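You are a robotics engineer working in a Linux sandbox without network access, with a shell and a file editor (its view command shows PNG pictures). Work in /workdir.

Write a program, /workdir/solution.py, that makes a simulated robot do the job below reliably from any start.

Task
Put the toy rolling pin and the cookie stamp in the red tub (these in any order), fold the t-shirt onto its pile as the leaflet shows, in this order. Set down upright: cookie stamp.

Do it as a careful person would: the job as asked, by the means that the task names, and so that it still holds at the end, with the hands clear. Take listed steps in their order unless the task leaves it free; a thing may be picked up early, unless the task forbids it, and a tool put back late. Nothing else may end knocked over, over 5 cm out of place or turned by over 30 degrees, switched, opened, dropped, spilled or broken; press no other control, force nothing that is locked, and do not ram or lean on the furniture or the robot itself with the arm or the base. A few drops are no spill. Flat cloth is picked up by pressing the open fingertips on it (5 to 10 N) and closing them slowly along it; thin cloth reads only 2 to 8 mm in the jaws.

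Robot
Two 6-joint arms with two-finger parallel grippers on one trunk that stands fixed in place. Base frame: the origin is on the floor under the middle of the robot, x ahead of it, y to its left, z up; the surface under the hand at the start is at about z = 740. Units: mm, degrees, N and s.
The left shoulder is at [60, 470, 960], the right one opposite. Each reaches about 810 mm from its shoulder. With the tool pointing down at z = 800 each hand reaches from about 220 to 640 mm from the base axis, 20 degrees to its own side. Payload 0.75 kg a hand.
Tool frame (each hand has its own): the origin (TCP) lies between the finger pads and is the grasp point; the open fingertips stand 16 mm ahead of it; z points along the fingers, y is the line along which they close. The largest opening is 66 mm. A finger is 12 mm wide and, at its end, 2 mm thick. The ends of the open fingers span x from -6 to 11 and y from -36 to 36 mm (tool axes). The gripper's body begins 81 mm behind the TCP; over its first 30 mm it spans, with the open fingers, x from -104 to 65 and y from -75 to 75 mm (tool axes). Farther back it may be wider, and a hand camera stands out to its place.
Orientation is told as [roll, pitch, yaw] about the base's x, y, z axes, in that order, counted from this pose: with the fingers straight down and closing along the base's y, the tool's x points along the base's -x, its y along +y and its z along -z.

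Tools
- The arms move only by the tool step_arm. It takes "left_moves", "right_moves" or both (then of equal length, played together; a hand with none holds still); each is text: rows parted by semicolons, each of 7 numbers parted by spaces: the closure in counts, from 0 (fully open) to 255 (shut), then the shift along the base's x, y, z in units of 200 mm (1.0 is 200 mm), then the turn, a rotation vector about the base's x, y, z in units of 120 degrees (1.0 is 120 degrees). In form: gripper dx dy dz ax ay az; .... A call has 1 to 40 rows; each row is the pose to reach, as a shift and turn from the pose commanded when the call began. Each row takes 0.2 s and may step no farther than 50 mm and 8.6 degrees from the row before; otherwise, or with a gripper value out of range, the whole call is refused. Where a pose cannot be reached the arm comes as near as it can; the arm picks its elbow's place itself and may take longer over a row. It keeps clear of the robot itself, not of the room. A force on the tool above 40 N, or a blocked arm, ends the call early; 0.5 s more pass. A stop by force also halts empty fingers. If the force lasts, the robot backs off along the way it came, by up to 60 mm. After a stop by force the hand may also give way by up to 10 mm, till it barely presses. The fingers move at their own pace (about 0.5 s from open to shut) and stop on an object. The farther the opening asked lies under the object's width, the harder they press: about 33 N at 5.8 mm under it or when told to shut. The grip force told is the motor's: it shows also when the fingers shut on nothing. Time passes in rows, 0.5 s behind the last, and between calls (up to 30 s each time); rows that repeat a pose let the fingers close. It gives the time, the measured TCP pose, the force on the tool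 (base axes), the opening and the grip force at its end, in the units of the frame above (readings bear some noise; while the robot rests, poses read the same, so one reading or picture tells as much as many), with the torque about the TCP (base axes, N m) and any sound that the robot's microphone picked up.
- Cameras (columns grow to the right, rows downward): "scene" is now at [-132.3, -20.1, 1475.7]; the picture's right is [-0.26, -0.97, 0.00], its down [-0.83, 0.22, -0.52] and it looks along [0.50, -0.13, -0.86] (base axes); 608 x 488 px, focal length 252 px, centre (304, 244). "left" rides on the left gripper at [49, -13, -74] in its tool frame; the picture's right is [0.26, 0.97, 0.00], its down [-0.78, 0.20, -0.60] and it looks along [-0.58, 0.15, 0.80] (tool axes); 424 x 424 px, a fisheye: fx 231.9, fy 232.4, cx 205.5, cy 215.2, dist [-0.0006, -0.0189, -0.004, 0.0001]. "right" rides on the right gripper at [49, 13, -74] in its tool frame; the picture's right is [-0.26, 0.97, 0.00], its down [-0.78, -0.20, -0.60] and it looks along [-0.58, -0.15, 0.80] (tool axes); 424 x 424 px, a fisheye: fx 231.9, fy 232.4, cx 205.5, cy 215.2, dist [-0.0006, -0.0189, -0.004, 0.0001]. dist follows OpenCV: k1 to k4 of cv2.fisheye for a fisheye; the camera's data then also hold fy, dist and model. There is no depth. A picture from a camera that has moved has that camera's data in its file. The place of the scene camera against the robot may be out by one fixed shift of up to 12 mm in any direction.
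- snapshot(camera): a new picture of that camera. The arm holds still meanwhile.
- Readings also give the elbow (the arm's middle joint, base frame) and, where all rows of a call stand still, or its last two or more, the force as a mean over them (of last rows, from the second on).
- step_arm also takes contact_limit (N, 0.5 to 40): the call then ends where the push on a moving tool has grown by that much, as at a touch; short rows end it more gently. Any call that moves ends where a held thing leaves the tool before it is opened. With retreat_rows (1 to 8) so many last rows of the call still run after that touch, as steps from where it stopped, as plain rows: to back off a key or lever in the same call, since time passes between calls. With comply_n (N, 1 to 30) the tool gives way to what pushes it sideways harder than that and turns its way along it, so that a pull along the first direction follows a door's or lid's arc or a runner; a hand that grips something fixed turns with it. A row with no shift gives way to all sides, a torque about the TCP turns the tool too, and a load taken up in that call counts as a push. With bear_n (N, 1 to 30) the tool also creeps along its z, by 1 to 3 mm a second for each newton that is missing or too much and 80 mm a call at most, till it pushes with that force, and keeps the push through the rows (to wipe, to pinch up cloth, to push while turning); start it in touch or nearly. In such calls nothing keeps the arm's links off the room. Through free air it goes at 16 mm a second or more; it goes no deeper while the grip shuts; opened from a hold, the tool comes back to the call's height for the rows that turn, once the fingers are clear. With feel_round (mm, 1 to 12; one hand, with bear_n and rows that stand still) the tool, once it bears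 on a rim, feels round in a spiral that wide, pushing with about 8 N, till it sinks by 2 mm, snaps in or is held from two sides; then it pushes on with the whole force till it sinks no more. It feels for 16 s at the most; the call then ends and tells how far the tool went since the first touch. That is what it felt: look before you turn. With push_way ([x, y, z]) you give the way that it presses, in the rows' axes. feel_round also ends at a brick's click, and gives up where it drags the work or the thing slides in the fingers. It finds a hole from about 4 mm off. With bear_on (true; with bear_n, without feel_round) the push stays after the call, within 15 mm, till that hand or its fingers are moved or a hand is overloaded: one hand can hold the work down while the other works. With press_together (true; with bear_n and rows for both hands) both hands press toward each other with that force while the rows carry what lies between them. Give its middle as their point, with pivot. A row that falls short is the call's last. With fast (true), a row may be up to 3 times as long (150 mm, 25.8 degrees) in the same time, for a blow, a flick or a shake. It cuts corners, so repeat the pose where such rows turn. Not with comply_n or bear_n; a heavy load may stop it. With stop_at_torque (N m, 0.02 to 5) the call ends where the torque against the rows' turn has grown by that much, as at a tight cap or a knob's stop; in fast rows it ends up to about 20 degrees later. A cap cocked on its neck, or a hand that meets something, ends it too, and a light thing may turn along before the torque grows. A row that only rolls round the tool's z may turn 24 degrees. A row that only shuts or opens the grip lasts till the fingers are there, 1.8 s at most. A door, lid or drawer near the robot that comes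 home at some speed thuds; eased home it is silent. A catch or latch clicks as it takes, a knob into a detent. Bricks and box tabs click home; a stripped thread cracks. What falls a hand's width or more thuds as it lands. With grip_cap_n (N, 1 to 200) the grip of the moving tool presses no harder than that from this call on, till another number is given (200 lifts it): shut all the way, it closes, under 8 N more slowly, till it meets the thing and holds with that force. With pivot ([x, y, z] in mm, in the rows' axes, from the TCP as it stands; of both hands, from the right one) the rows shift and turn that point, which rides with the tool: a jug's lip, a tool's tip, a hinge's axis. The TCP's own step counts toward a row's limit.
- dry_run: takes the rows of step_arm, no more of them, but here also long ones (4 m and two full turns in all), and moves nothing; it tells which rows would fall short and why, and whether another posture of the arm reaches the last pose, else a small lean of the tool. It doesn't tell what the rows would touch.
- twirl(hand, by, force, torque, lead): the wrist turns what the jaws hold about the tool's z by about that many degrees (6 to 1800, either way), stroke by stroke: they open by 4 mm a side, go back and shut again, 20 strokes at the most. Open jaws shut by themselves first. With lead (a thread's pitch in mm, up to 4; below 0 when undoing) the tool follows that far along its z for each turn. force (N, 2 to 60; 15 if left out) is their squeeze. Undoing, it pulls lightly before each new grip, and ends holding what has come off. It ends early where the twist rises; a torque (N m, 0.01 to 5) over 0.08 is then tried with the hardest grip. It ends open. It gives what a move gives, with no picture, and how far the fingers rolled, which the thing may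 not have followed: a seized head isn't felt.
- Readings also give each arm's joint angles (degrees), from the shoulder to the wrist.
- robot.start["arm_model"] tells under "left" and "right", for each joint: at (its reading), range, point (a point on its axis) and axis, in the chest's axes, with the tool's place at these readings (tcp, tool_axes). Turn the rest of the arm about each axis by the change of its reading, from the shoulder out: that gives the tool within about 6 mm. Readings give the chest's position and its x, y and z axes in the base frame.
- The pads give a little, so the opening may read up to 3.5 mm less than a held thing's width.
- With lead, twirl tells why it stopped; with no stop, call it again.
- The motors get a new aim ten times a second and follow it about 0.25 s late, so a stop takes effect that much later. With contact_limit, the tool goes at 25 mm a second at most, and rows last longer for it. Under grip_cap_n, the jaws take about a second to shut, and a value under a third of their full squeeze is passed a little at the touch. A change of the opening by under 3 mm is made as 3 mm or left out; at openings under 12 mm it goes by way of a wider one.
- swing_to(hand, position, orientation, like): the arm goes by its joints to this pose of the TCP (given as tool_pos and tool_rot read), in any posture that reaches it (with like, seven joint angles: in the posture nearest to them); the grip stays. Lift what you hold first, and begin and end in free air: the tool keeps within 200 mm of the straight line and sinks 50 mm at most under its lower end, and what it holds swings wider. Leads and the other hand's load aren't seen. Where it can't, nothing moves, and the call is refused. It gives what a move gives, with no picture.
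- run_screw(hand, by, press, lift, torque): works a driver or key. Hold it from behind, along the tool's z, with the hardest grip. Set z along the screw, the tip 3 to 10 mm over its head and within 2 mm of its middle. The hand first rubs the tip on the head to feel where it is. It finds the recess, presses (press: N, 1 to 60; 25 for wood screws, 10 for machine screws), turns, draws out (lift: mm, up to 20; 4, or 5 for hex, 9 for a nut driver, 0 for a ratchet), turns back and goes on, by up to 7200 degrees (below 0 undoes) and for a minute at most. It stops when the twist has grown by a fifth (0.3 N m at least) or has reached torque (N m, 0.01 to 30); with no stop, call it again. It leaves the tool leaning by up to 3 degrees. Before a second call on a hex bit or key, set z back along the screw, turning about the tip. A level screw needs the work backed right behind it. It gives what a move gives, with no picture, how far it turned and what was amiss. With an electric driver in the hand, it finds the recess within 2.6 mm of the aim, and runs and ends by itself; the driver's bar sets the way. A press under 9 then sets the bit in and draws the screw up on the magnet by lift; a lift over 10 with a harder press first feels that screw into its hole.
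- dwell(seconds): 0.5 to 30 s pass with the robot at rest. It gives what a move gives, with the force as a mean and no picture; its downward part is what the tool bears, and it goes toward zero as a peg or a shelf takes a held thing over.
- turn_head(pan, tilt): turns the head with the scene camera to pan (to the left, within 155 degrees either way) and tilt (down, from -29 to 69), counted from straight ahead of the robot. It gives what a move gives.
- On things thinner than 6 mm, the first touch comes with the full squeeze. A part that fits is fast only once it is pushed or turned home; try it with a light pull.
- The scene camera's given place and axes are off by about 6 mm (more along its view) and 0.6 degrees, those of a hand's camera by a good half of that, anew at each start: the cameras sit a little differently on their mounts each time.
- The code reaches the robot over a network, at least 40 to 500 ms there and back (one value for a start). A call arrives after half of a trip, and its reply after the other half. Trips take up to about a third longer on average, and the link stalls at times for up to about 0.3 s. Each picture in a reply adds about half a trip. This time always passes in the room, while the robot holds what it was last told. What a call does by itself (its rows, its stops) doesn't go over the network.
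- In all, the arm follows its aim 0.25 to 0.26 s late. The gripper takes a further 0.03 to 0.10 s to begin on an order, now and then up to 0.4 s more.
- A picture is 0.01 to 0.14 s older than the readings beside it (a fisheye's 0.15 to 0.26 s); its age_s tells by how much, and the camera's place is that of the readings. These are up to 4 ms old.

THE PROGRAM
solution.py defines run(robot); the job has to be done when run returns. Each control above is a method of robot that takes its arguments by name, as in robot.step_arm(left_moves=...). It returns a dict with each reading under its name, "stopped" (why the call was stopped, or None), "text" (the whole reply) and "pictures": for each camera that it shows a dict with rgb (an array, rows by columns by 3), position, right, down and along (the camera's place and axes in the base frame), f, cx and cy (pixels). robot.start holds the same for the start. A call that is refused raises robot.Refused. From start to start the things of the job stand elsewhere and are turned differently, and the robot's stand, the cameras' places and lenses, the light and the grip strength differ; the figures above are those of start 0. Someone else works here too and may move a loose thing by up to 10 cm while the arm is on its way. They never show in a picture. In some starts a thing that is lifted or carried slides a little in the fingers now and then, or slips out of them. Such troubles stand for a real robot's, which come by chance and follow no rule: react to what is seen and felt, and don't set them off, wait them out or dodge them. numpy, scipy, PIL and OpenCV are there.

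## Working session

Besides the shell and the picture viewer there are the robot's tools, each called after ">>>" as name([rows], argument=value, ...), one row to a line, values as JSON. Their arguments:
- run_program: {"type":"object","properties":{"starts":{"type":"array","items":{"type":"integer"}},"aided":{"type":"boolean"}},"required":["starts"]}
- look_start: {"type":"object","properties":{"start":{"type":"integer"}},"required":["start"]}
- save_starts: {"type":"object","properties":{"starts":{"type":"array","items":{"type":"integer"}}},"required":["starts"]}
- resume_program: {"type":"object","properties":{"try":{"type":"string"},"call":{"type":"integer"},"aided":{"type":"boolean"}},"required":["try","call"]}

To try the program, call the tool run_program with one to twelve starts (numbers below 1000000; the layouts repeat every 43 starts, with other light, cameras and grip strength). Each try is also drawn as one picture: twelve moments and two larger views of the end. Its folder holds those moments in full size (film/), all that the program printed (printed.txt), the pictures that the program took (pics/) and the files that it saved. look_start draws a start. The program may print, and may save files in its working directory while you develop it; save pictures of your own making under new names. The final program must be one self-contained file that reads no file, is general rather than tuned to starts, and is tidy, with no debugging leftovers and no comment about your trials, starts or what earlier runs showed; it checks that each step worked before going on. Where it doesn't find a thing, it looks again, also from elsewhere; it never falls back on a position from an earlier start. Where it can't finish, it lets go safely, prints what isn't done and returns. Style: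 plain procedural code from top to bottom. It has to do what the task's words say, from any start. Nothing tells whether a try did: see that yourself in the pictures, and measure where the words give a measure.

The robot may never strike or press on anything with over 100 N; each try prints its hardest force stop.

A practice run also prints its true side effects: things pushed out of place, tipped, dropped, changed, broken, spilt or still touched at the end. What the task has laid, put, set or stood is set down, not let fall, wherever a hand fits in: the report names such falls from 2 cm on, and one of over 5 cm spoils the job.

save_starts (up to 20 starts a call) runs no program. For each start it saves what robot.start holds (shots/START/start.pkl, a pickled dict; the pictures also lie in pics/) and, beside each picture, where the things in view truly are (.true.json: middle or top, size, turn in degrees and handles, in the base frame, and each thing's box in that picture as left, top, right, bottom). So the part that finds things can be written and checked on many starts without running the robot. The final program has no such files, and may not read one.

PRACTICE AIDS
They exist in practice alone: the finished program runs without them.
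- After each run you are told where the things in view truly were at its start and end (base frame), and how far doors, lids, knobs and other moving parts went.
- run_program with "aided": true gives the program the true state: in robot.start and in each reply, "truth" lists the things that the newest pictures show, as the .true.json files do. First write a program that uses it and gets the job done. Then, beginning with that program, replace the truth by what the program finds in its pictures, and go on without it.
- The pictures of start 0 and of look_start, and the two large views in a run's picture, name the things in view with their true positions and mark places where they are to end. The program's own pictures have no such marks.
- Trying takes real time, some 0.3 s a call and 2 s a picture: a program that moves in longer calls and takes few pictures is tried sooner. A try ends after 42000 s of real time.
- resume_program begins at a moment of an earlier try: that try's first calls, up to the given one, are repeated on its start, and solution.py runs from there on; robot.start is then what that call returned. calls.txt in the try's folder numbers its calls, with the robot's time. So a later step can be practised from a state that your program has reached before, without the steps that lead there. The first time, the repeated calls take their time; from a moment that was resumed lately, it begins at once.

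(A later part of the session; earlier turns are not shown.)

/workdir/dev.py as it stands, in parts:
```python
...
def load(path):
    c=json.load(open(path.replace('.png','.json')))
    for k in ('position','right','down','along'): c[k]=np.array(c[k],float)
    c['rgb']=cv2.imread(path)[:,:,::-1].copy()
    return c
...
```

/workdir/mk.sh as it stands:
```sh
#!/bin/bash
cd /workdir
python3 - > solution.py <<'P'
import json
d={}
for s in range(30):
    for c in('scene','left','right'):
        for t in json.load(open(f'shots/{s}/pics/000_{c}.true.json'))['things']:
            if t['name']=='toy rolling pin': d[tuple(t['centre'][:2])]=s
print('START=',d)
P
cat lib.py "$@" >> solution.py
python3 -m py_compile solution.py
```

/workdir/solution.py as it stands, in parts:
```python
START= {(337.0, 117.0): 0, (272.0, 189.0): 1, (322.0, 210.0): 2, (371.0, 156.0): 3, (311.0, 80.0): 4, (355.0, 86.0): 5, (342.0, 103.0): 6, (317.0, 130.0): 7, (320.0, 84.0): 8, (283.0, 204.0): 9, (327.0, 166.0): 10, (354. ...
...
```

View /workdir/v/a.png

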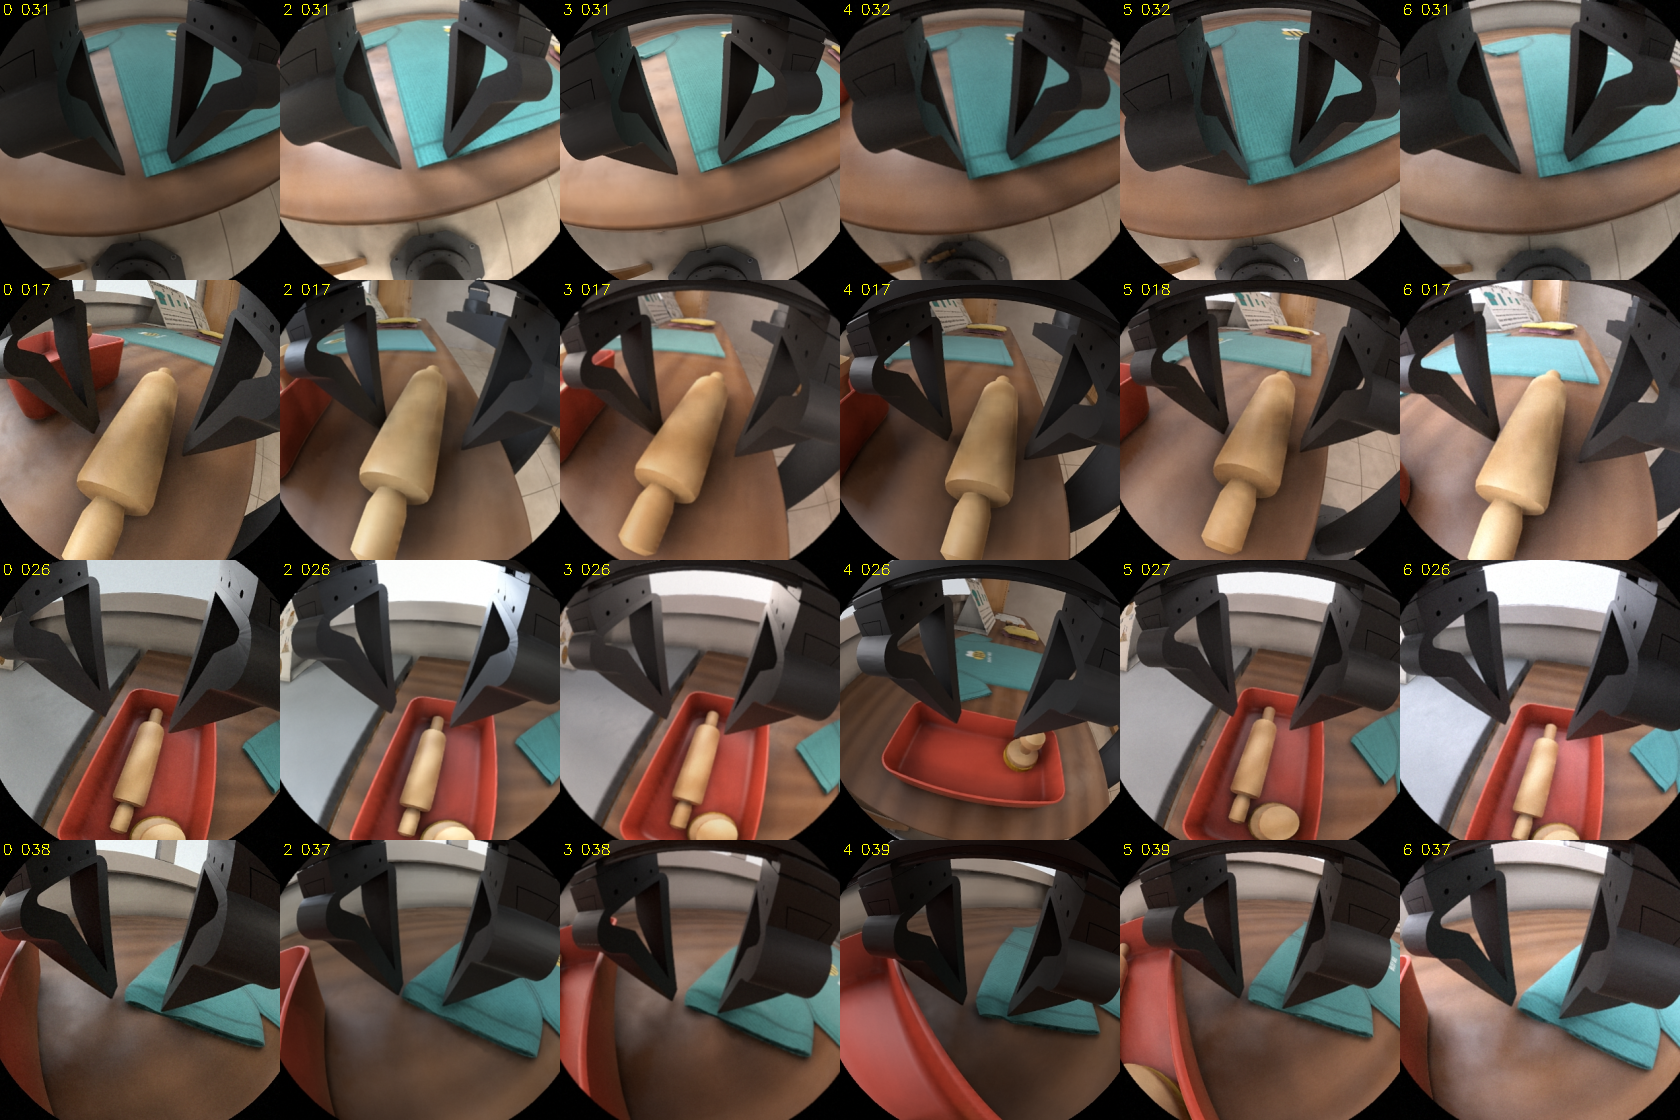

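```bash
cd /workdir; cat > lib.py <<'E'
import numpy as np, cv2, time, json
from scipy.spatial.transform import Rotation as Rot
R0=np.diag([-1.,1,-1])
SH={'left':np.array([60.,470,960]),'right':np.array([60.,-470,960])}
S={}
UP=np.array([0,0,1.])
def L(*a):
    with open('log.txt','a') as f: print(*a,file=f)
def rot(rpy): return Rot.from_euler('xyz',rpy,degrees=True).as_matrix()@R0
def rv(v): return Rot.from_rotvec(v,degrees=True).as_matrix()
def A(*x): return np.array(x,float)
def unit(a): a=np.radians(a); return A(np.cos(a),np.sin(a),0)
def head(v): return np.degrees(np.arctan2(v[1],v[0]))
def polar(h,p):
    d=np.array(p)[:2]-SH[h][:2]; return np.hypot(*d),head(d)
def wrap(a,m=360): return (a+m/2)%m-m/2
def at(p,z): return A(p[0],p[1],z)
# a hand's state: fingertip x y z, yaw, lean x y, opening
def frame(s):
    R=rv([s[5],-s[4],0])@rv([0,0,s[3]])@R0
    return s[:3]-16*R[:,2],R
def state_of(h,r):
    R=rot(r[h+'_tool_rot']); z=R[:,2]; t=np.degrees(np.arccos(np.clip(-z[2],-1,1))); ln=t*unit(head(z))[:2]
    Y=rv([ln[1],-ln[0],0]).T@R@R0; tip=np.array(r[h+'_tool_pos'])+16*z; az=polar(h,tip)[1]
    return np.r_[tip,az+wrap(head(Y[:,0])-az),ln,r[h+'_gripper_width']]
def slack(h,s):
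    t=np.radians(np.hypot(s[4],s[5])); z=np.sin(t)*unit(head(s[4:6]))-np.cos(t)*UP
    w=s[:3]-216*z-SH[h]; r=np.hypot(w[0],w[1]); d=np.hypot(r,w[2])
    sl=593-d
    if w[2]<92: sl=min(sl,298-np.hypot(max(r-301,0),w[2]-54))
    return sl
def extra_lean(h,s):
    rad=unit(polar(h,s)[1])[:2]; best=(-1e9,0)
    for k in np.arange(0,88,1.):
        q=s.copy(); q[4:6]+=k*rad
        if np.hypot(*q[4:6])>(55 if s[2]<760 else min(84,55+(s[2]-760)*.4)): break
        sl=slack(h,q)
        if sl>=0: return k,sl
        best=max(best,(sl,k))
    return best[1],best[0]
def cnt(w): return int(np.clip(round(255*(1-w/66)),0,255))
def init(robot):
    S['robot']=robot; r=robot.start; S['r']=r; S['t0']=time.time(); S['T']={}; S['n']=0
    S['cmd']={h:state_of(h,r) for h in SH}
    for h in SH:
        if S['cmd'][h][6]<12: S['cmd'][h][6]=0
    for t in r.get('truth',[]): S['T'][t['name']]=t
    S['id']=START.get(tuple(S['T']['toy rolling pin']['centre'][:2])) if 'toy rolling pin' in S['T'] else None
def tip(h): return state_of(h,S['r'])[:3]
def width(h): return S['r'][h+'_gripper_width']
def force(h): return np.array(S['r'][h+'_wrist_force'])
def sync(h): S['cmd'][h][:6]=state_of(h,S['r'])[:6]
def I(x): return np.round(x).astype(int).tolist()
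def log(tag,hs):
    r=S['r']; S['n']+=1
    for h in hs:
        L(f"#{S['n']} {r['time_s']:5.1f} [{time.time()-S['t0']:.0f}] {tag} {h[0]} cmd {I(S['cmd'][h][:6])} err {I(tip(h)-S['cmd'][h][:3])} F {I(r[h+'_wrist_force'])} w {r[h+'_gripper_width']} g {r[h+'_grip_force']:.0f} q {I(r[h+'_joint angles'])}".replace(', ',','), r['stopped'] or '')
    for l in r['text'].split('\n'):
        if l and not any(l.startswith(k) for k in ('time_s','left_','right_','chest','head','right joints','left joints','stopped','stops so')): L('     >',l)
def play(rows,tag='',**kw):
    n=len(next(iter(rows.values())))
    for i in range(0,n,40):
        args={}
        for h,rr in rows.items():
            p0,Ra=frame(S['cmd'][h]); out=[]
            for s in rr[i:i+40]:
                p,R=frame(s); out.append('%d %s'%(cnt(s[6]),' '.join('%.5f'%x for x in np.r_[(p-p0)/200,Rot.from_matrix(R@Ra.T).as_rotvec(degrees=True)/120])))
            args[h+'_moves']=';'.join(out)
        r=S['robot'].step_arm(**args,**kw); S['r']=r
        for h,rr in rows.items(): S['cmd'][h]=rr[i:i+40][-1].copy()
        log(tag,rows)
        bad=r['stopped'] or 'out of reach' in r['text']
        for h in rows:
            if bad or 'bear_n' in kw: sync(h)
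        if bad: return False
    return True
def W(p=None,yaw=None,lean=None,w=None):
    s=np.full(7,np.nan)
    if p is not None: s[:3]=p
    if yaw is not None: s[3]=yaw
    if lean is not None: s[4:6]=np.broadcast_to(lean,3)[:2] if np.ndim(lean)==0 else np.array(lean)[:2]
    if w is not None: s[6]=w
    return s
def path(ways,step=35,turn=8,tag='',hold=0,**kw):
    hs=list(ways); key={h:[S['cmd'][h].copy()] for h in hs}
    for h in hs:
        for s in ways[h]: key[h].append(np.where(np.isnan(s),key[h][-1],s))
    K=len(key[hs[0]])-1; tt=np.linspace(0,K,K*12+1); fine={}
    for h in hs:
        k=np.array(key[h]); f=np.stack([np.interp(tt,np.arange(K+1),k[:,j]) for j in range(7)],1)
        ex=np.array([extra_lean(h,s) for s in f]); e=ex[:,0]
        if ex[:,1].min()<-3: L('     ! short',tag,h,round(ex[:,1].min()),I(f[ex[:,1].argmin()]))
        e[0]=0
        d=np.r_[0,np.cumsum(np.linalg.norm(np.diff(f[:,:3],axis=0),axis=1))]
        env=np.max(e[None]-.3*np.abs(d[:,None]-d[None]),1); env[0]=0; env[-1]=e[-1]
        e=np.maximum(e,np.minimum(env,np.minimum(.6*d,e[-1]+.6*(d[-1]-d))))
        for s,x in zip(f,e): s[4:6]+=x*unit(polar(h,s)[1])[:2]
        fine[h]=f
    cost=np.zeros(len(tt)-1)
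    for h in hs:
        fr=[frame(s) for s in fine[h]]
        for i in range(len(cost)):
            cost[i]=max(cost[i],np.linalg.norm(fr[i+1][0]-fr[i][0])/step,np.degrees(Rot.from_matrix(fr[i+1][1]@fr[i][1].T).magnitude())/turn)
    rows={h:[] for h in hs}
    for k in range(K):
        c=np.r_[0,np.cumsum(cost[12*k:12*k+12]+1e-6)]; n=max(1,int(np.ceil(c[-1]-.02)))
        for x in np.interp(np.arange(1,n+1)/n*c[-1],c,np.arange(13)):
            for h in hs: rows[h].append(np.array([np.interp(12*k+x,np.arange(len(tt)),fine[h][:,j]) for j in range(7)]))
    for h in hs: rows[h]+=[rows[h][-1]]*hold
    return play(rows,tag,**kw)
def go(h,p=None,yaw=None,lean=None,w=None,**kw): return path({h:[W(p,yaw,lean,w)]},**kw)
def cp(h): return S['cmd'][h][:3].copy()
def settle(h,p,n=1,tol=2):
    for _ in range(n):
        e=np.array(p)-tip(h)
        if np.linalg.norm(e)<tol: break
        go(h,cp(h)+e,tag='settle')
def snap(c='scene',tag=''):
    r=S['robot'].snapshot(camera=c); S['n']+=1
    for t in r.get('truth',[]):
        S['T'][t['name']]=t
        if 'teal' in t['name'] and c=='scene': L('   truth',tag,str({k:v for k,v in t.items() if k in('own_corners','top_z','neck','lies_open','corners')}).replace('.0','').replace(' ','').replace("'",''))
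    return r['pictures'][c]
def truth(name): return S['T'][name]
def pinch_lean(h,p,yaw):
    d=unit(yaw if abs(wrap(yaw-polar(h,p)[1]))<90 else yaw+180)
    for t in range(0,43):
        if slack(h,np.r_[p-12*UP,yaw,t*d[:2],0])>=0: break
    return t*d
def pinch(spec,w=40,depth=8,z=742,press=9,look=True):
    "spec: {hand:(xy,yaw)}"
    P={h:at(s[0],z) for h,s in spec.items()}; ln={h:pinch_lean(h,P[h],s[1]) for h,s in spec.items()}
    for h in spec: P[h][2]+=8*np.sin(np.radians(np.linalg.norm(ln[h])))
    path({h:[W(P[h]+70*UP,spec[h][1],ln[h],w),W(P[h]+10*UP)] for h in spec},tag='over',step=45)
    for h in spec: P[h]=P[h]+at(P[h]-tip(h),0)*.7
    path({h:[W(P[h]-UP*depth)] for h in spec},step=7,tag='down')
    if look:
        for h in spec: snap(h)
    ex={h:np.clip((press-force(h)[2])/.7,-3,12) for h in spec}
    path({h:[W(cp(h)-UP*ex[h])]+[W(cp(h)-UP*(ex[h]+.25*(i%2==0)),w=w*k) for i,k in enumerate((.8,.6,.4,.2,0,0,0,0))] for h in spec},step=12,tag='pinch')
def let_go(away,w=26,up=110):
    path({h:[W(w=w),W(cp(h)+UP*.5),W(cp(h)+away[h]*12+UP*14),W(cp(h)+away[h]*20+UP*50),W(cp(h)+UP*up+away[h]*20-unit(polar(h,cp(h))[1])*50)] for h in away},tag='let go',step=25)
def shirt_frame():
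    c=np.array(truth('teal t-shirt')['own_corners']); o=(c[0]+c[1])/2; v=c[0]-c[1]; v[2]=0; v/=np.linalg.norm(v); u=A(v[1],-v[0],0); o[2]=742
    return o,u,v
def park(*hs):
    path({h:[W([300,330 if h=='left' else -560,980],-30 if h=='left' else 0,0)] for h in hs},tag='park',step=48)
def overview(h,p,z=930,back=120):
    az=polar(h,p)[1]; go(h,at(p-unit(az)*back,z),az,0,66,step=48,tag='view'); return snap(h)
def toys():
    h='left'; T=at(truth('red tub')['centre'],0)
    s=at(truth('cookie stamp')['centre'],772); az=polar(h,s)[1]
    path({h:[W(s+UP*90,az,22*unit(az),56),W(s)]},step=45); settle(h,s); go(h,w=0,hold=1,tag='grip')
    d=T+A(-67,21,776); az=polar(h,d)[1]
    path({h:[W(s+UP*70),W(d+UP*70,az,22*unit(az)),W(d+UP*10)]}); settle(h,d+UP*10); go(h,cp(h)-UP*14,step=5); path({h:[W(w=42),W(w=42),W(cp(h)+UP*90)]})
    t=truth('toy rolling pin'); p=at(t['centre'],745); yaw=wrap(t['yaw']+90,180)-90
    path({h:[W(p+UP*120,yaw,15*unit(yaw),56),W(p+UP*8)]},step=45); settle(h,p); go(h,w=0,hold=1,tag='grip')
    d=T+A(14,-6,750)
    path({h:[W(p+UP*90),W(d+UP*90,9,15*unit(9)),W(d+UP*45)]}); settle(h,d+UP*45); go(h,cp(h)-UP*48,step=10); path({h:[W(w=38),W(w=38),W(cp(h)+UP*120)]}); snap(h)
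E
cat > e4.py <<'E'
def run(robot):
    init(robot); T=at(truth('red tub')['centre'],742)
    o,u,v=shirt_frame(); V=S['id']
    if V==15:
        path({'left':[W([330,100,950],-90,50*unit(-90),66)],'right':[W([400,-150,900],0,0,66)]}); snap('left')
        go('right',yaw=90); snap('left'); go('right',yaw=0); park('right')
    toys()
    a0=head(u)
    if V in(2,7,15,16): yl=a0; hp=o+16*u+88*v     # closing across the fold line
    else: yl=a0-90; hp=o+17*u+88*v
    pinch({'left':(hp,yl)})
    sp=o+340*u+88*v
    pull=np.clip((polar('right',sp)[0]-655)*1.6,0,80)
    path({'left':[W(hp-u*pull+UP*22)]},step=20,tag='pull'); snap()
    c=np.array(truth('teal t-shirt')['own_corners']); nk=np.array(truth('teal t-shirt')['neck'])
    a1=head(c[3]-c[2])-90; u=unit(a1); v=unit(a1+90); sp=at(nk-45*u+88*v,742)
    yr=a1+12
    pinch({'right':(sp,yr)})
    l0=tip('left'); D=np.linalg.norm((sp-l0)[:2])+2; L('D',D); a1=head(sp-l0)
    th=-82; U=unit(th); Wd=unit(th+90); Hc=T+A(-120,-110,0)
    def pose(c,a,z,ln=0):
        m=at(c,742+z)
        return {'left':W(m-D/2*unit(a),yl+a-a0,ln*unit(a+90)),'right':W(m+D/2*unit(a),yr+a-a1,ln*unit(a+90))}
    def run_(Ls,tag,step=28):
        Wp=[pose(*l) for l in Ls]; path({h:[w[h] for w in Wp] for h in SH},step=step,tag=tag); snap()
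    m0=(l0+sp)/2; M=Hc+U*(16+D/2)
    run_([(m0,a1,40),(m0-30*v,a1,160),(m0-50*v,a1-15,270),(m0-50*v,a1-30,345)],'lift')
    s0=M+Wd*255
    run_([((m0-50*v+s0)/2,(a1-30+th)/2,350),(s0,th,340)],'turn')
    run_([(M+Wd*235,th,305),(M+Wd*170,th,272,10),(M+Wd*80,th,215,20)],'lay')
    run_([(M-Wd*10,th,130,30),(M-Wd*70,th,55,35),(M-Wd*92,th,14,35)],'lay')
    let_go({h:-Wd for h in SH})
    park('left'); overview('right',M); park('right'); snap()
    c=np.array(truth('teal t-shirt')['own_corners']); nk=np.array(truth('teal t-shirt')['neck'])
    # second side
    hr=c[1]; tp=c[2]; ang=head(tp-hr)-14.6; U=unit(ang); Wd=unit(ang+90); L('axis',ang)
    a={'right':at(tp-12*U-16*Wd,742),'left':at(hr+16*U-14*Wd,742)}
    yaw={'left':ang+10,'right':ang+180-(0 if V%2 else 25)}
    pinch({h:(a[h],yaw[h]) for h in a})
    d={'right':126,'left':50}; dy={'left':-20,'right':0 if V%2 else 50}
    path({h:[W(at(a[h]-Wd*d[h]*t,746+d[h]*zz),yaw[h]+dy[h]*t/2,0) for t,zz in((.12,.25),(.5,.72),(1,.95),(1.5,.66),(2.05,.12))] for h in a},step=20,tag='fold2'); snap('left');snap('right')
    let_go({h:-Wd for h in SH})
    park('left'); overview('right',M); park('right'); snap()
    c=np.array(truth('teal t-shirt')['own_corners']); nk=np.array(truth('teal t-shirt')['neck']); hm=(c[0]+c[1])/2
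    ang=head(nk-hm); U=unit(ang); Wd=unit(ang+90); h='right'
    if V in(2,6,16,10):
        y=ang+90; a=hm+U*16; pinch({h:(a,y)}); ww=26
    else:
        y=ang+180; a=hm+U*16; pinch({h:(a,y)},w=66); ww=50
    D=np.linalg.norm((nk-a)[:2])/2
    path({h:[W(at(a+U*D*t,748+D*zz),y,0) for t,zz in((.1,.2),(.5,.68),(1,.9))]},step=22,tag='hem'); snap()
    path({h:[W(at(a+U*D*t,748+D*zz),y,0) for t,zz in((1.5,.6),(1.97,.12))]},step=22,tag='hem'); snap(h)
    let_go({h:U},w=ww)
    overview(h,nk-100*U,900,100)
    park(h); snap()
E
./mk.sh e4.py; cat > fake.py <<'E'
"kinematic stand-in for the robot, to catch errors before a real try"
import sys,json,pickle,os,numpy as np,importlib.util
from scipy.spatial.transform import Rotation as Rot
class Fake:
    class Refused(Exception): pass
    def __init__(s,n):
        s.start=pickle.load(open(f'/workdir/shots/{n}/start.pkl','rb')); s.start['truth']=json.load(open(f'/workdir/shots/{n}/pics/000_scene.true.json'))['things']; s.r=dict(s.start); s.r['text']=''
    def step_arm(s,left_moves=None,right_moves=None,**k):
        s.r=dict(s.r)
        for h,m in(('left',left_moves),('right',right_moves)):
            if not m: continue
            a=np.array([[float(x) for x in r.split()] for r in m.split(';')]); assert len(a)<=40
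            b=np.vstack([np.zeros(7),a]); assert np.linalg.norm(np.diff(b[:,1:4],axis=0),axis=1).max()<=.25
            R=Rot.from_rotvec(b[:,4:]*120,degrees=True); assert np.degrees((R[1:]*R[:-1].inv()).magnitude()).max()<=8.6,np.degrees((R[1:]*R[:-1].inv()).magnitude())
            s.r[h+'_tool_pos']=(np.array(s.r[h+'_tool_pos'])+a[-1,1:4]*200).tolist(); s.r[h+'_tool_rot']=(R[-1]*Rot.from_euler('xyz',s.r[h+'_tool_rot'],degrees=True)).as_euler('xyz',degrees=True).tolist(); s.r[h+'_gripper_width']=max(3,66*(1-a[-1,0]/255))
        s.r['time_s']+=.6+.2*len(a); return s.r
    def snapshot(s,camera): return s.start
if __name__=='__main__':
    sp=importlib.util.spec_from_file_location('sol','/workdir/solution.py'); m=importlib.util.module_from_spec(sp); sp.loader.exec_module(m)
    os.makedirs('/tmp/fk',exist_ok=True); os.chdir('/tmp/fk')
    for n in sys.argv[1:]:
        open('log.txt','w').close(); m.run(Fake(int(n))); print(n); os.system("grep -E '!' log.txt | head -%s; tail -2 log.txt | head -1 | cut -c1-30"%os.environ.get('N',5))
E
python3 fake.py 2 6 16 10 21 3 0
```

```text
     ! short over left -135 [323, -326, 757, -14, 41, -10, 40]
     ! short down left -141 [323, -326, 739, -14, 47, -28, 40]
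     ! short pinch left -145 [323, -326, 727, -14, 47, -28, 32]
     ! short fold2 left -162 [281, -420, 752, -35, 0, 0, 0]
     ! short let go left -166 [276, -430, 765, -35, 13, -53, 26]
#62 106.0 [0] park r cmd [300,
     ! short over left -135 [323, -326, 757, -14, 41, -10, 40]
     ! short down left -141 [323, -326, 739, -14, 47, -28, 40]
     ! short pinch left -145 [323, -326, 727, -14, 47, -28, 32]
     ! short fold2 left -162 [281, -420, 752, -35, 0, 0, 0]
     ! short let go left -166 [276, -430, 765, -35, 13, -53, 26]
#62 108.6 [0] park r cmd [300,
     ! short over left -173 [273, -376, 757, -14, 41, -10, 40]
     ! short down left -178 [273, -376, 739, -14, 46, -30, 40]
     ! short pinch left -182 [273, -376, 727, -14, 46, -30, 32]
     ! short fold2 left -199 [231, -470, 752, -35, 0, 0, 0]
     ! short let go left -203 [226, -480, 765, -35, 10, -54, 26]
#62 104.2 [0] park r cmd [300,
     ! short over left -182 [323, -376, 757, -14, 41, -10, 40]
     ! short down left -187 [323, -376, 739, -14, 46, -28, 40]
     ! short pinch left -191 [323, -376, 727, -14, 46, -28, 32]
     ! short fold2 left -209 [281, -470, 752, -35, 0, 0, 0]
     ! short let go left -212 [276, -480, 765, -35, 13, -54, 26]
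#62 106.6 [0] park r cmd [300,
     ! short over left -239 [373, -426, 757, -14, 41, -10, 40]
     ! short down left -244 [373, -426, 739, -14, 47, -28, 40]
     ! short pinch left -247 [373, -426, 727, -14, 47, -28, 32]
     ! short fold2 left -267 [331, -520, 752, -35, 0, 0, 0]
     ! short let go left -271 [326, -530, 765, -35, 15, -53, 26]
#62 112.4 [0] park r cmd [300,
     ! short pinch right -4 [682, -90, 727, 17, 49, 17, 32]
     ! short lift right -4 [682, -90, 727, 17, 51, 19, 0]
     ! short over left -194 [373, -376, 757, -14, 41, -10, 40]
     ! short down left -199 [373, -376, 739, -14, 47, -27, 40]
     ! short pinch left -203 [373, -376, 727, -14, 47, -27, 32]
#62 113.8 [0] park r cmd [300,
     ! short over left -227 [323, -426, 757, -14, 41, -10, 40]
     ! short down left -232 [323, -426, 739, -14, 46, -30, 40]
     ! short pinch left -236 [323, -426, 727, -14, 46, -30, 32]
     ! short fold2 left -256 [281, -520, 752, -35, 0, 0, 0]
     ! short let go left -260 [276, -530, 765, -35, 12, -54, 26]
#62 110.8 [0] park r cmd [300,
2
6
16
10
21
3
0
```

```bash
cd /workdir && ls && cat lib.py && cat e4.py && cat mk.sh
```

```text
__pycache__
dev.py
e1.py
e2.py
e3.py
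e4.py
fake.py
lib.py
mk.sh
multi.py
pics
runs
sheet.py
shots
solution.py
start0
tab.py
v
import numpy as np, cv2, time, json
from scipy.spatial.transform import Rotation as Rot
R0=np.diag([-1.,1,-1])
SH={'left':np.array([60.,470,960]),'right':np.array([60.,-470,960])}
S={}
UP=np.array([0,0,1.])
def L(*a):
    with open('log.txt','a') as f: print(*a,file=f)
def rot(rpy): return Rot.from_euler('xyz',rpy,degrees=True).as_matrix()@R0
def rv(v): return Rot.from_rotvec(v,degrees=True).as_matrix()
def A(*x): return np.array(x,float)
def unit(a): a=np.radians(a); return A(np.cos(a),np.sin(a),0)
def head(v): return np.degrees(np.arctan2(v[1],v[0]))
def polar(h,p):
    d=np.array(p)[:2]-SH[h][:2]; return np.hypot(*d),head(d)
def wrap(a,m=360): return (a+m/2)%m-m/2
def at(p,z): return A(p[0],p[1],z)
# a hand's state: fingertip x y z, yaw, lean x y, opening
def frame(s):
    R=rv([s[5],-s[4],0])@rv([0,0,s[3]])@R0
    return s[:3]-16*R[:,2],R
def state_of(h,r):
    R=rot(r[h+'_tool_rot']); z=R[:,2]; t=np.degrees(np.arccos(np.clip(-z[2],-1,1))); ln=t*unit(head(z))[:2]
    Y=rv([ln[1],-ln[0],0]).T@R@R0; tip=np.array(r[h+'_tool_pos'])+16*z; az=polar(h,tip)[1]
    return np.r_[tip,az+wrap(head(Y[:,0])-az),ln,r[h+'_gripper_width']]
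def slack(h,s):
    t=np.radians(np.hypot(s[4],s[5])); z=np.sin(t)*unit(head(s[4:6]))-np.cos(t)*UP
    w=s[:3]-216*z-SH[h]; r=np.hypot(w[0],w[1]); d=np.hypot(r,w[2])
    sl=593-d
    if w[2]<92: sl=min(sl,298-np.hypot(max(r-301,0),w[2]-54))
    return sl
def extra_lean(h,s):
    rad=unit(polar(h,s)[1])[:2]; best=(-1e9,0)
    for k in np.arange(0,88,1.):
        q=s.copy(); q[4:6]+=k*rad
        if np.hypot(*q[4:6])>(55 if s[2]<760 else min(84,55+(s[2]-760)*.4)): break
        sl=slack(h,q)
        if sl>=0: return k,sl
        best=max(best,(sl,k))
    return best[1],best[0]
def cnt(w): return int(np.clip(round(255*(1-w/66)),0,255))
def init(robot):
    S['robot']=robot; r=robot.start; S['r']=r; S['t0']=time.time(); S['T']={}; S['n']=0
    S['cmd']={h:state_of(h,r) for h in SH}
    for h in SH:
        if S['cmd'][h][6]<12: S['cmd'][h][6]=0
    for t in r.get('truth',[]): S['T'][t['name']]=t
    S['id']=START.get(tuple(S['T']['toy rolling pin']['centre'][:2])) if 'toy rolling pin' in S['T'] else None
def tip(h): return state_of(h,S['r'])[:3]
def width(h): return S['r'][h+'_gripper_width']
def force(h): return np.array(S['r'][h+'_wrist_force'])
def sync(h): S['cmd'][h][:6]=state_of(h,S['r'])[:6]
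def I(x): return np.round(x).astype(int).tolist()
def log(tag,hs):
    r=S['r']; S['n']+=1
    for h in hs:
        L(f"#{S['n']} {r['time_s']:5.1f} [{time.time()-S['t0']:.0f}] {tag} {h[0]} cmd {I(S['cmd'][h][:6])} err {I(tip(h)-S['cmd'][h][:3])} F {I(r[h+'_wrist_force'])} w {r[h+'_gripper_width']} g {r[h+'_grip_force']:.0f} q {I(r[h+'_joint angles'])}".replace(', ',','), r['stopped'] or '')
    for l in r['text'].split('\n'):
        if l and not any(l.startswith(k) for k in ('time_s','left_','right_','chest','head','right joints','left joints','stopped','stops so')): L('     >',l)
def play(rows,tag='',**kw):
    n=len(next(iter(rows.values())))
    for i in range(0,n,40):
        args={}
        for h,rr in rows.items():
            p0,Ra=frame(S['cmd'][h]); out=[]
            for s in rr[i:i+40]:
                p,R=frame(s); out.append('%d %s'%(cnt(s[6]),' '.join('%.5f'%x for x in np.r_[(p-p0)/200,Rot.from_matrix(R@Ra.T).as_rotvec(degrees=True)/120])))
            args[h+'_moves']=';'.join(out)
        r=S['robot'].step_arm(**args,**kw); S['r']=r
        for h,rr in rows.items(): S['cmd'][h]=rr[i:i+40][-1].copy()
        log(tag,rows)
        bad=r['stopped'] or 'out of reach' in r['text']
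        for h in rows:
            if bad or 'bear_n' in kw: sync(h)
        if bad: return False
    return True
def W(p=None,yaw=None,lean=None,w=None):
    s=np.full(7,np.nan)
    if p is not None: s[:3]=p
    if yaw is not None: s[3]=yaw
    if lean is not None: s[4:6]=np.broadcast_to(lean,3)[:2] if np.ndim(lean)==0 else np.array(lean)[:2]
    if w is not None: s[6]=w
    return s
def path(ways,step=35,turn=8,tag='',hold=0,**kw):
    hs=list(ways); key={h:[S['cmd'][h].copy()] for h in hs}
    for h in hs:
        for s in ways[h]: key[h].append(np.where(np.isnan(s),key[h][-1],s))
    K=len(key[hs[0]])-1; tt=np.linspace(0,K,K*12+1); fine={}
    for h in hs:
        k=np.array(key[h]); f=np.stack([np.interp(tt,np.arange(K+1),k[:,j]) for j in range(7)],1)
        ex=np.array([extra_lean(h,s) for s in f]); e=ex[:,0]
        if ex[:,1].min()<-3: L('     ! short',tag,h,round(ex[:,1].min()),I(f[ex[:,1].argmin()]))
        e[0]=0
        d=np.r_[0,np.cumsum(np.linalg.norm(np.diff(f[:,:3],axis=0),axis=1))]
        env=np.max(e[None]-.3*np.abs(d[:,None]-d[None]),1); env[0]=0; env[-1]=e[-1]
        e=np.maximum(e,np.minimum(env,np.minimum(.6*d,e[-1]+.6*(d[-1]-d))))
        for s,x in zip(f,e): s[4:6]+=x*unit(polar(h,s)[1])[:2]
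        fine[h]=f
    cost=np.zeros(len(tt)-1)
    for h in hs:
        fr=[frame(s) for s in fine[h]]
        for i in range(len(cost)):
            cost[i]=max(cost[i],np.linalg.norm(fr[i+1][0]-fr[i][0])/step,np.degrees(Rot.from_matrix(fr[i+1][1]@fr[i][1].T).magnitude())/turn)
    rows={h:[] for h in hs}
    for k in range(K):
        c=np.r_[0,np.cumsum(cost[12*k:12*k+12]+1e-6)]; n=max(1,int(np.ceil(c[-1]-.02)))
        for x in np.interp(np.arange(1,n+1)/n*c[-1],c,np.arange(13)):
            for h in hs: rows[h].append(np.array([np.interp(12*k+x,np.arange(len(tt)),fine[h][:,j]) for j in range(7)]))
    for h in hs: rows[h]+=[rows[h][-1]]*hold
    return play(rows,tag,**kw)
def go(h,p=None,yaw=None,lean=None,w=None,**kw): return path({h:[W(p,yaw,lean,w)]},**kw)
def cp(h): return S['cmd'][h][:3].copy()
def settle(h,p,n=1,tol=2):
    for _ in range(n):
        e=np.array(p)-tip(h)
        if np.linalg.norm(e)<tol: break
        go(h,cp(h)+e,tag='settle')
def snap(c='scene',tag=''):
    r=S['robot'].snapshot(camera=c); S['n']+=1
    for t in r.get('truth',[]):
        S['T'][t['name']]=t
        if 'teal' in t['name'] and c=='scene': L('   truth',tag,str({k:v for k,v in t.items() if k in('own_corners','top_z','neck','lies_open','corners')}).replace('.0','').replace(' ','').replace("'",''))
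    return r['pictures'][c]
def truth(name): return S['T'][name]
def pinch_lean(h,p,yaw):
    d=unit(yaw if abs(wrap(yaw-polar(h,p)[1]))<90 else yaw+180)
    for t in range(0,43):
        if slack(h,np.r_[p-12*UP,yaw,t*d[:2],0])>=0: break
    return t*d
def pinch(spec,w=40,depth=8,z=742,press=9,look=True):
    "spec: {hand:(xy,yaw)}"
    P={h:at(s[0],z) for h,s in spec.items()}; ln={h:pinch_lean(h,P[h],s[1]) for h,s in spec.items()}
    for h in spec: P[h][2]+=8*np.sin(np.radians(np.linalg.norm(ln[h])))
    path({h:[W(P[h]+70*UP,spec[h][1],ln[h],w),W(P[h]+10*UP)] for h in spec},tag='over',step=45)
    for h in spec: P[h]=P[h]+at(P[h]-tip(h),0)*.7
    path({h:[W(P[h]-UP*depth)] for h in spec},step=7,tag='down')
    if look:
        for h in spec: snap(h)
    ex={h:np.clip((press-force(h)[2])/.7,-3,12) for h in spec}
    path({h:[W(cp(h)-UP*ex[h])]+[W(cp(h)-UP*(ex[h]+.25*(i%2==0)),w=w*k) for i,k in enumerate((.8,.6,.4,.2,0,0,0,0))] for h in spec},step=12,tag='pinch')
def let_go(away,w=26,up=110):
    path({h:[W(w=w),W(cp(h)+UP*.5),W(cp(h)+away[h]*12+UP*14),W(cp(h)+away[h]*20+UP*50),W(cp(h)+UP*up+away[h]*20-unit(polar(h,cp(h))[1])*50)] for h in away},tag='let go',step=25)
def shirt_frame():
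    c=np.array(truth('teal t-shirt')['own_corners']); o=(c[0]+c[1])/2; v=c[0]-c[1]; v[2]=0; v/=np.linalg.norm(v); u=A(v[1],-v[0],0); o[2]=742
    return o,u,v
def park(*hs):
    path({h:[W([300,330 if h=='left' else -560,980],-30 if h=='left' else 0,0)] for h in hs},tag='park',step=48)
def overview(h,p,z=930,back=120):
    az=polar(h,p)[1]; go(h,at(p-unit(az)*back,z),az,0,66,step=48,tag='view'); return snap(h)
def toys():
    h='left'; T=at(truth('red tub')['centre'],0)
    s=at(truth('cookie stamp')['centre'],772); az=polar(h,s)[1]
    path({h:[W(s+UP*90,az,22*unit(az),56),W(s)]},step=45); settle(h,s); go(h,w=0,hold=1,tag='grip')
    d=T+A(-67,21,776); az=polar(h,d)[1]
    path({h:[W(s+UP*70),W(d+UP*70,az,22*unit(az)),W(d+UP*10)]}); settle(h,d+UP*10); go(h,cp(h)-UP*14,step=5); path({h:[W(w=42),W(w=42),W(cp(h)+UP*90)]})
    t=truth('toy rolling pin'); p=at(t['centre'],745); yaw=wrap(t['yaw']+90,180)-90
    path({h:[W(p+UP*120,yaw,15*unit(yaw),56),W(p+UP*8)]},step=45); settle(h,p); go(h,w=0,hold=1,tag='grip')
    d=T+A(14,-6,750)
    path({h:[W(p+UP*90),W(d+UP*90,9,15*unit(9)),W(d+UP*45)]}); settle(h,d+UP*45); go(h,cp(h)-UP*48,step=10); path({h:[W(w=38),W(w=38),W(cp(h)+UP*120)]}); snap(h)
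def run(robot):
    init(robot); T=at(truth('red tub')['centre'],742)
    o,u,v=shirt_frame(); V=S['id']
    if V==15:
        path({'left':[W([330,100,950],-90,50*unit(-90),66)],'right':[W([400,-150,900],0,0,66)]}); snap('left')
        go('right',yaw=90); snap('left'); go('right',yaw=0); park('right')
    toys()
    a0=head(u)
    if V in(2,7,15,16): yl=a0; hp=o+16*u+88*v     # closing across the fold line
    else: yl=a0-90; hp=o+17*u+88*v
    pinch({'left':(hp,yl)})
    sp=o+340*u+88*v
    pull=np.clip((polar('right',sp)[0]-655)*1.6,0,80)
    path({'left':[W(hp-u*pull+UP*22)]},step=20,tag='pull'); snap()
    c=np.array(truth('teal t-shirt')['own_corners']); nk=np.array(truth('teal t-shirt')['neck'])
    a1=head(c[3]-c[2])-90; u=unit(a1); v=unit(a1+90); sp=at(nk-45*u+88*v,742)
    yr=a1+12
    pinch({'right':(sp,yr)})
    l0=tip('left'); D=np.linalg.norm((sp-l0)[:2])+2; L('D',D); a1=head(sp-l0)
    th=-82; U=unit(th); Wd=unit(th+90); Hc=T+A(-120,-110,0)
    def pose(c,a,z,ln=0):
        m=at(c,742+z)
        return {'left':W(m-D/2*unit(a),yl+a-a0,ln*unit(a+90)),'right':W(m+D/2*unit(a),yr+a-a1,ln*unit(a+90))}
    def run_(Ls,tag,step=28):
        Wp=[pose(*l) for l in Ls]; path({h:[w[h] for w in Wp] for h in SH},step=step,tag=tag); snap()
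    m0=(l0+sp)/2; M=Hc+U*(16+D/2)
    run_([(m0,a1,40),(m0-30*v,a1,160),(m0-50*v,a1-15,270),(m0-50*v,a1-30,345)],'lift')
    s0=M+Wd*255
    run_([((m0-50*v+s0)/2,(a1-30+th)/2,350),(s0,th,340)],'turn')
    run_([(M+Wd*235,th,305),(M+Wd*170,th,272,10),(M+Wd*80,th,215,20)],'lay')
    run_([(M-Wd*10,th,130,30),(M-Wd*70,th,55,35),(M-Wd*92,th,14,35)],'lay')
    let_go({h:-Wd for h in SH})
    park('left'); overview('right',M); park('right'); snap()
    c=np.array(truth('teal t-shirt')['own_corners']); nk=np.array(truth('teal t-shirt')['neck'])
    # second side
    hr=c[1]; tp=c[2]; ang=head(tp-hr)-14.6; U=unit(ang); Wd=unit(ang+90); L('axis',ang)
    a={'right':at(tp-12*U-16*Wd,742),'left':at(hr+16*U-14*Wd,742)}
    yaw={'left':ang+10,'right':ang+180-(0 if V%2 else 25)}
    pinch({h:(a[h],yaw[h]) for h in a})
    d={'right':126,'left':50}; dy={'left':-20,'right':0 if V%2 else 50}
    path({h:[W(at(a[h]-Wd*d[h]*t,746+d[h]*zz),yaw[h]+dy[h]*t/2,0) for t,zz in((.12,.25),(.5,.72),(1,.95),(1.5,.66),(2.05,.12))] for h in a},step=20,tag='fold2'); snap('left');snap('right')
    let_go({h:-Wd for h in SH})
    park('left'); overview('right',M); park('right'); snap()
    c=np.array(truth('teal t-shirt')['own_corners']); nk=np.array(truth('teal t-shirt')['neck']); hm=(c[0]+c[1])/2
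    ang=head(nk-hm); U=unit(ang); Wd=unit(ang+90); h='right'
    if V in(2,6,16,10):
        y=ang+90; a=hm+U*16; pinch({h:(a,y)}); ww=26
    else:
        y=ang+180; a=hm+U*16; pinch({h:(a,y)},w=66); ww=50
    D=np.linalg.norm((nk-a)[:2])/2
    path({h:[W(at(a+U*D*t,748+D*zz),y,0) for t,zz in((.1,.2),(.5,.68),(1,.9))]},step=22,tag='hem'); snap()
    path({h:[W(at(a+U*D*t,748+D*zz),y,0) for t,zz in((1.5,.6),(1.97,.12))]},step=22,tag='hem'); snap(h)
    let_go({h:U},w=ww)
    overview(h,nk-100*U,900,100)
    park(h); snap()
#!/bin/bash
cd /workdir
python3 - > solution.py <<'P'
import json
d={}
for s in range(30):
    for c in('scene','left','right'):
        for t in json.load(open(f'shots/{s}/pics/000_{c}.true.json'))['things']:
            if t['name']=='toy rolling pin': d[tuple(t['centre'][:2])]=s
print('START=',d)
P
cat lib.py "$@" >> solution.py
python3 -m py_compile solution.py
```

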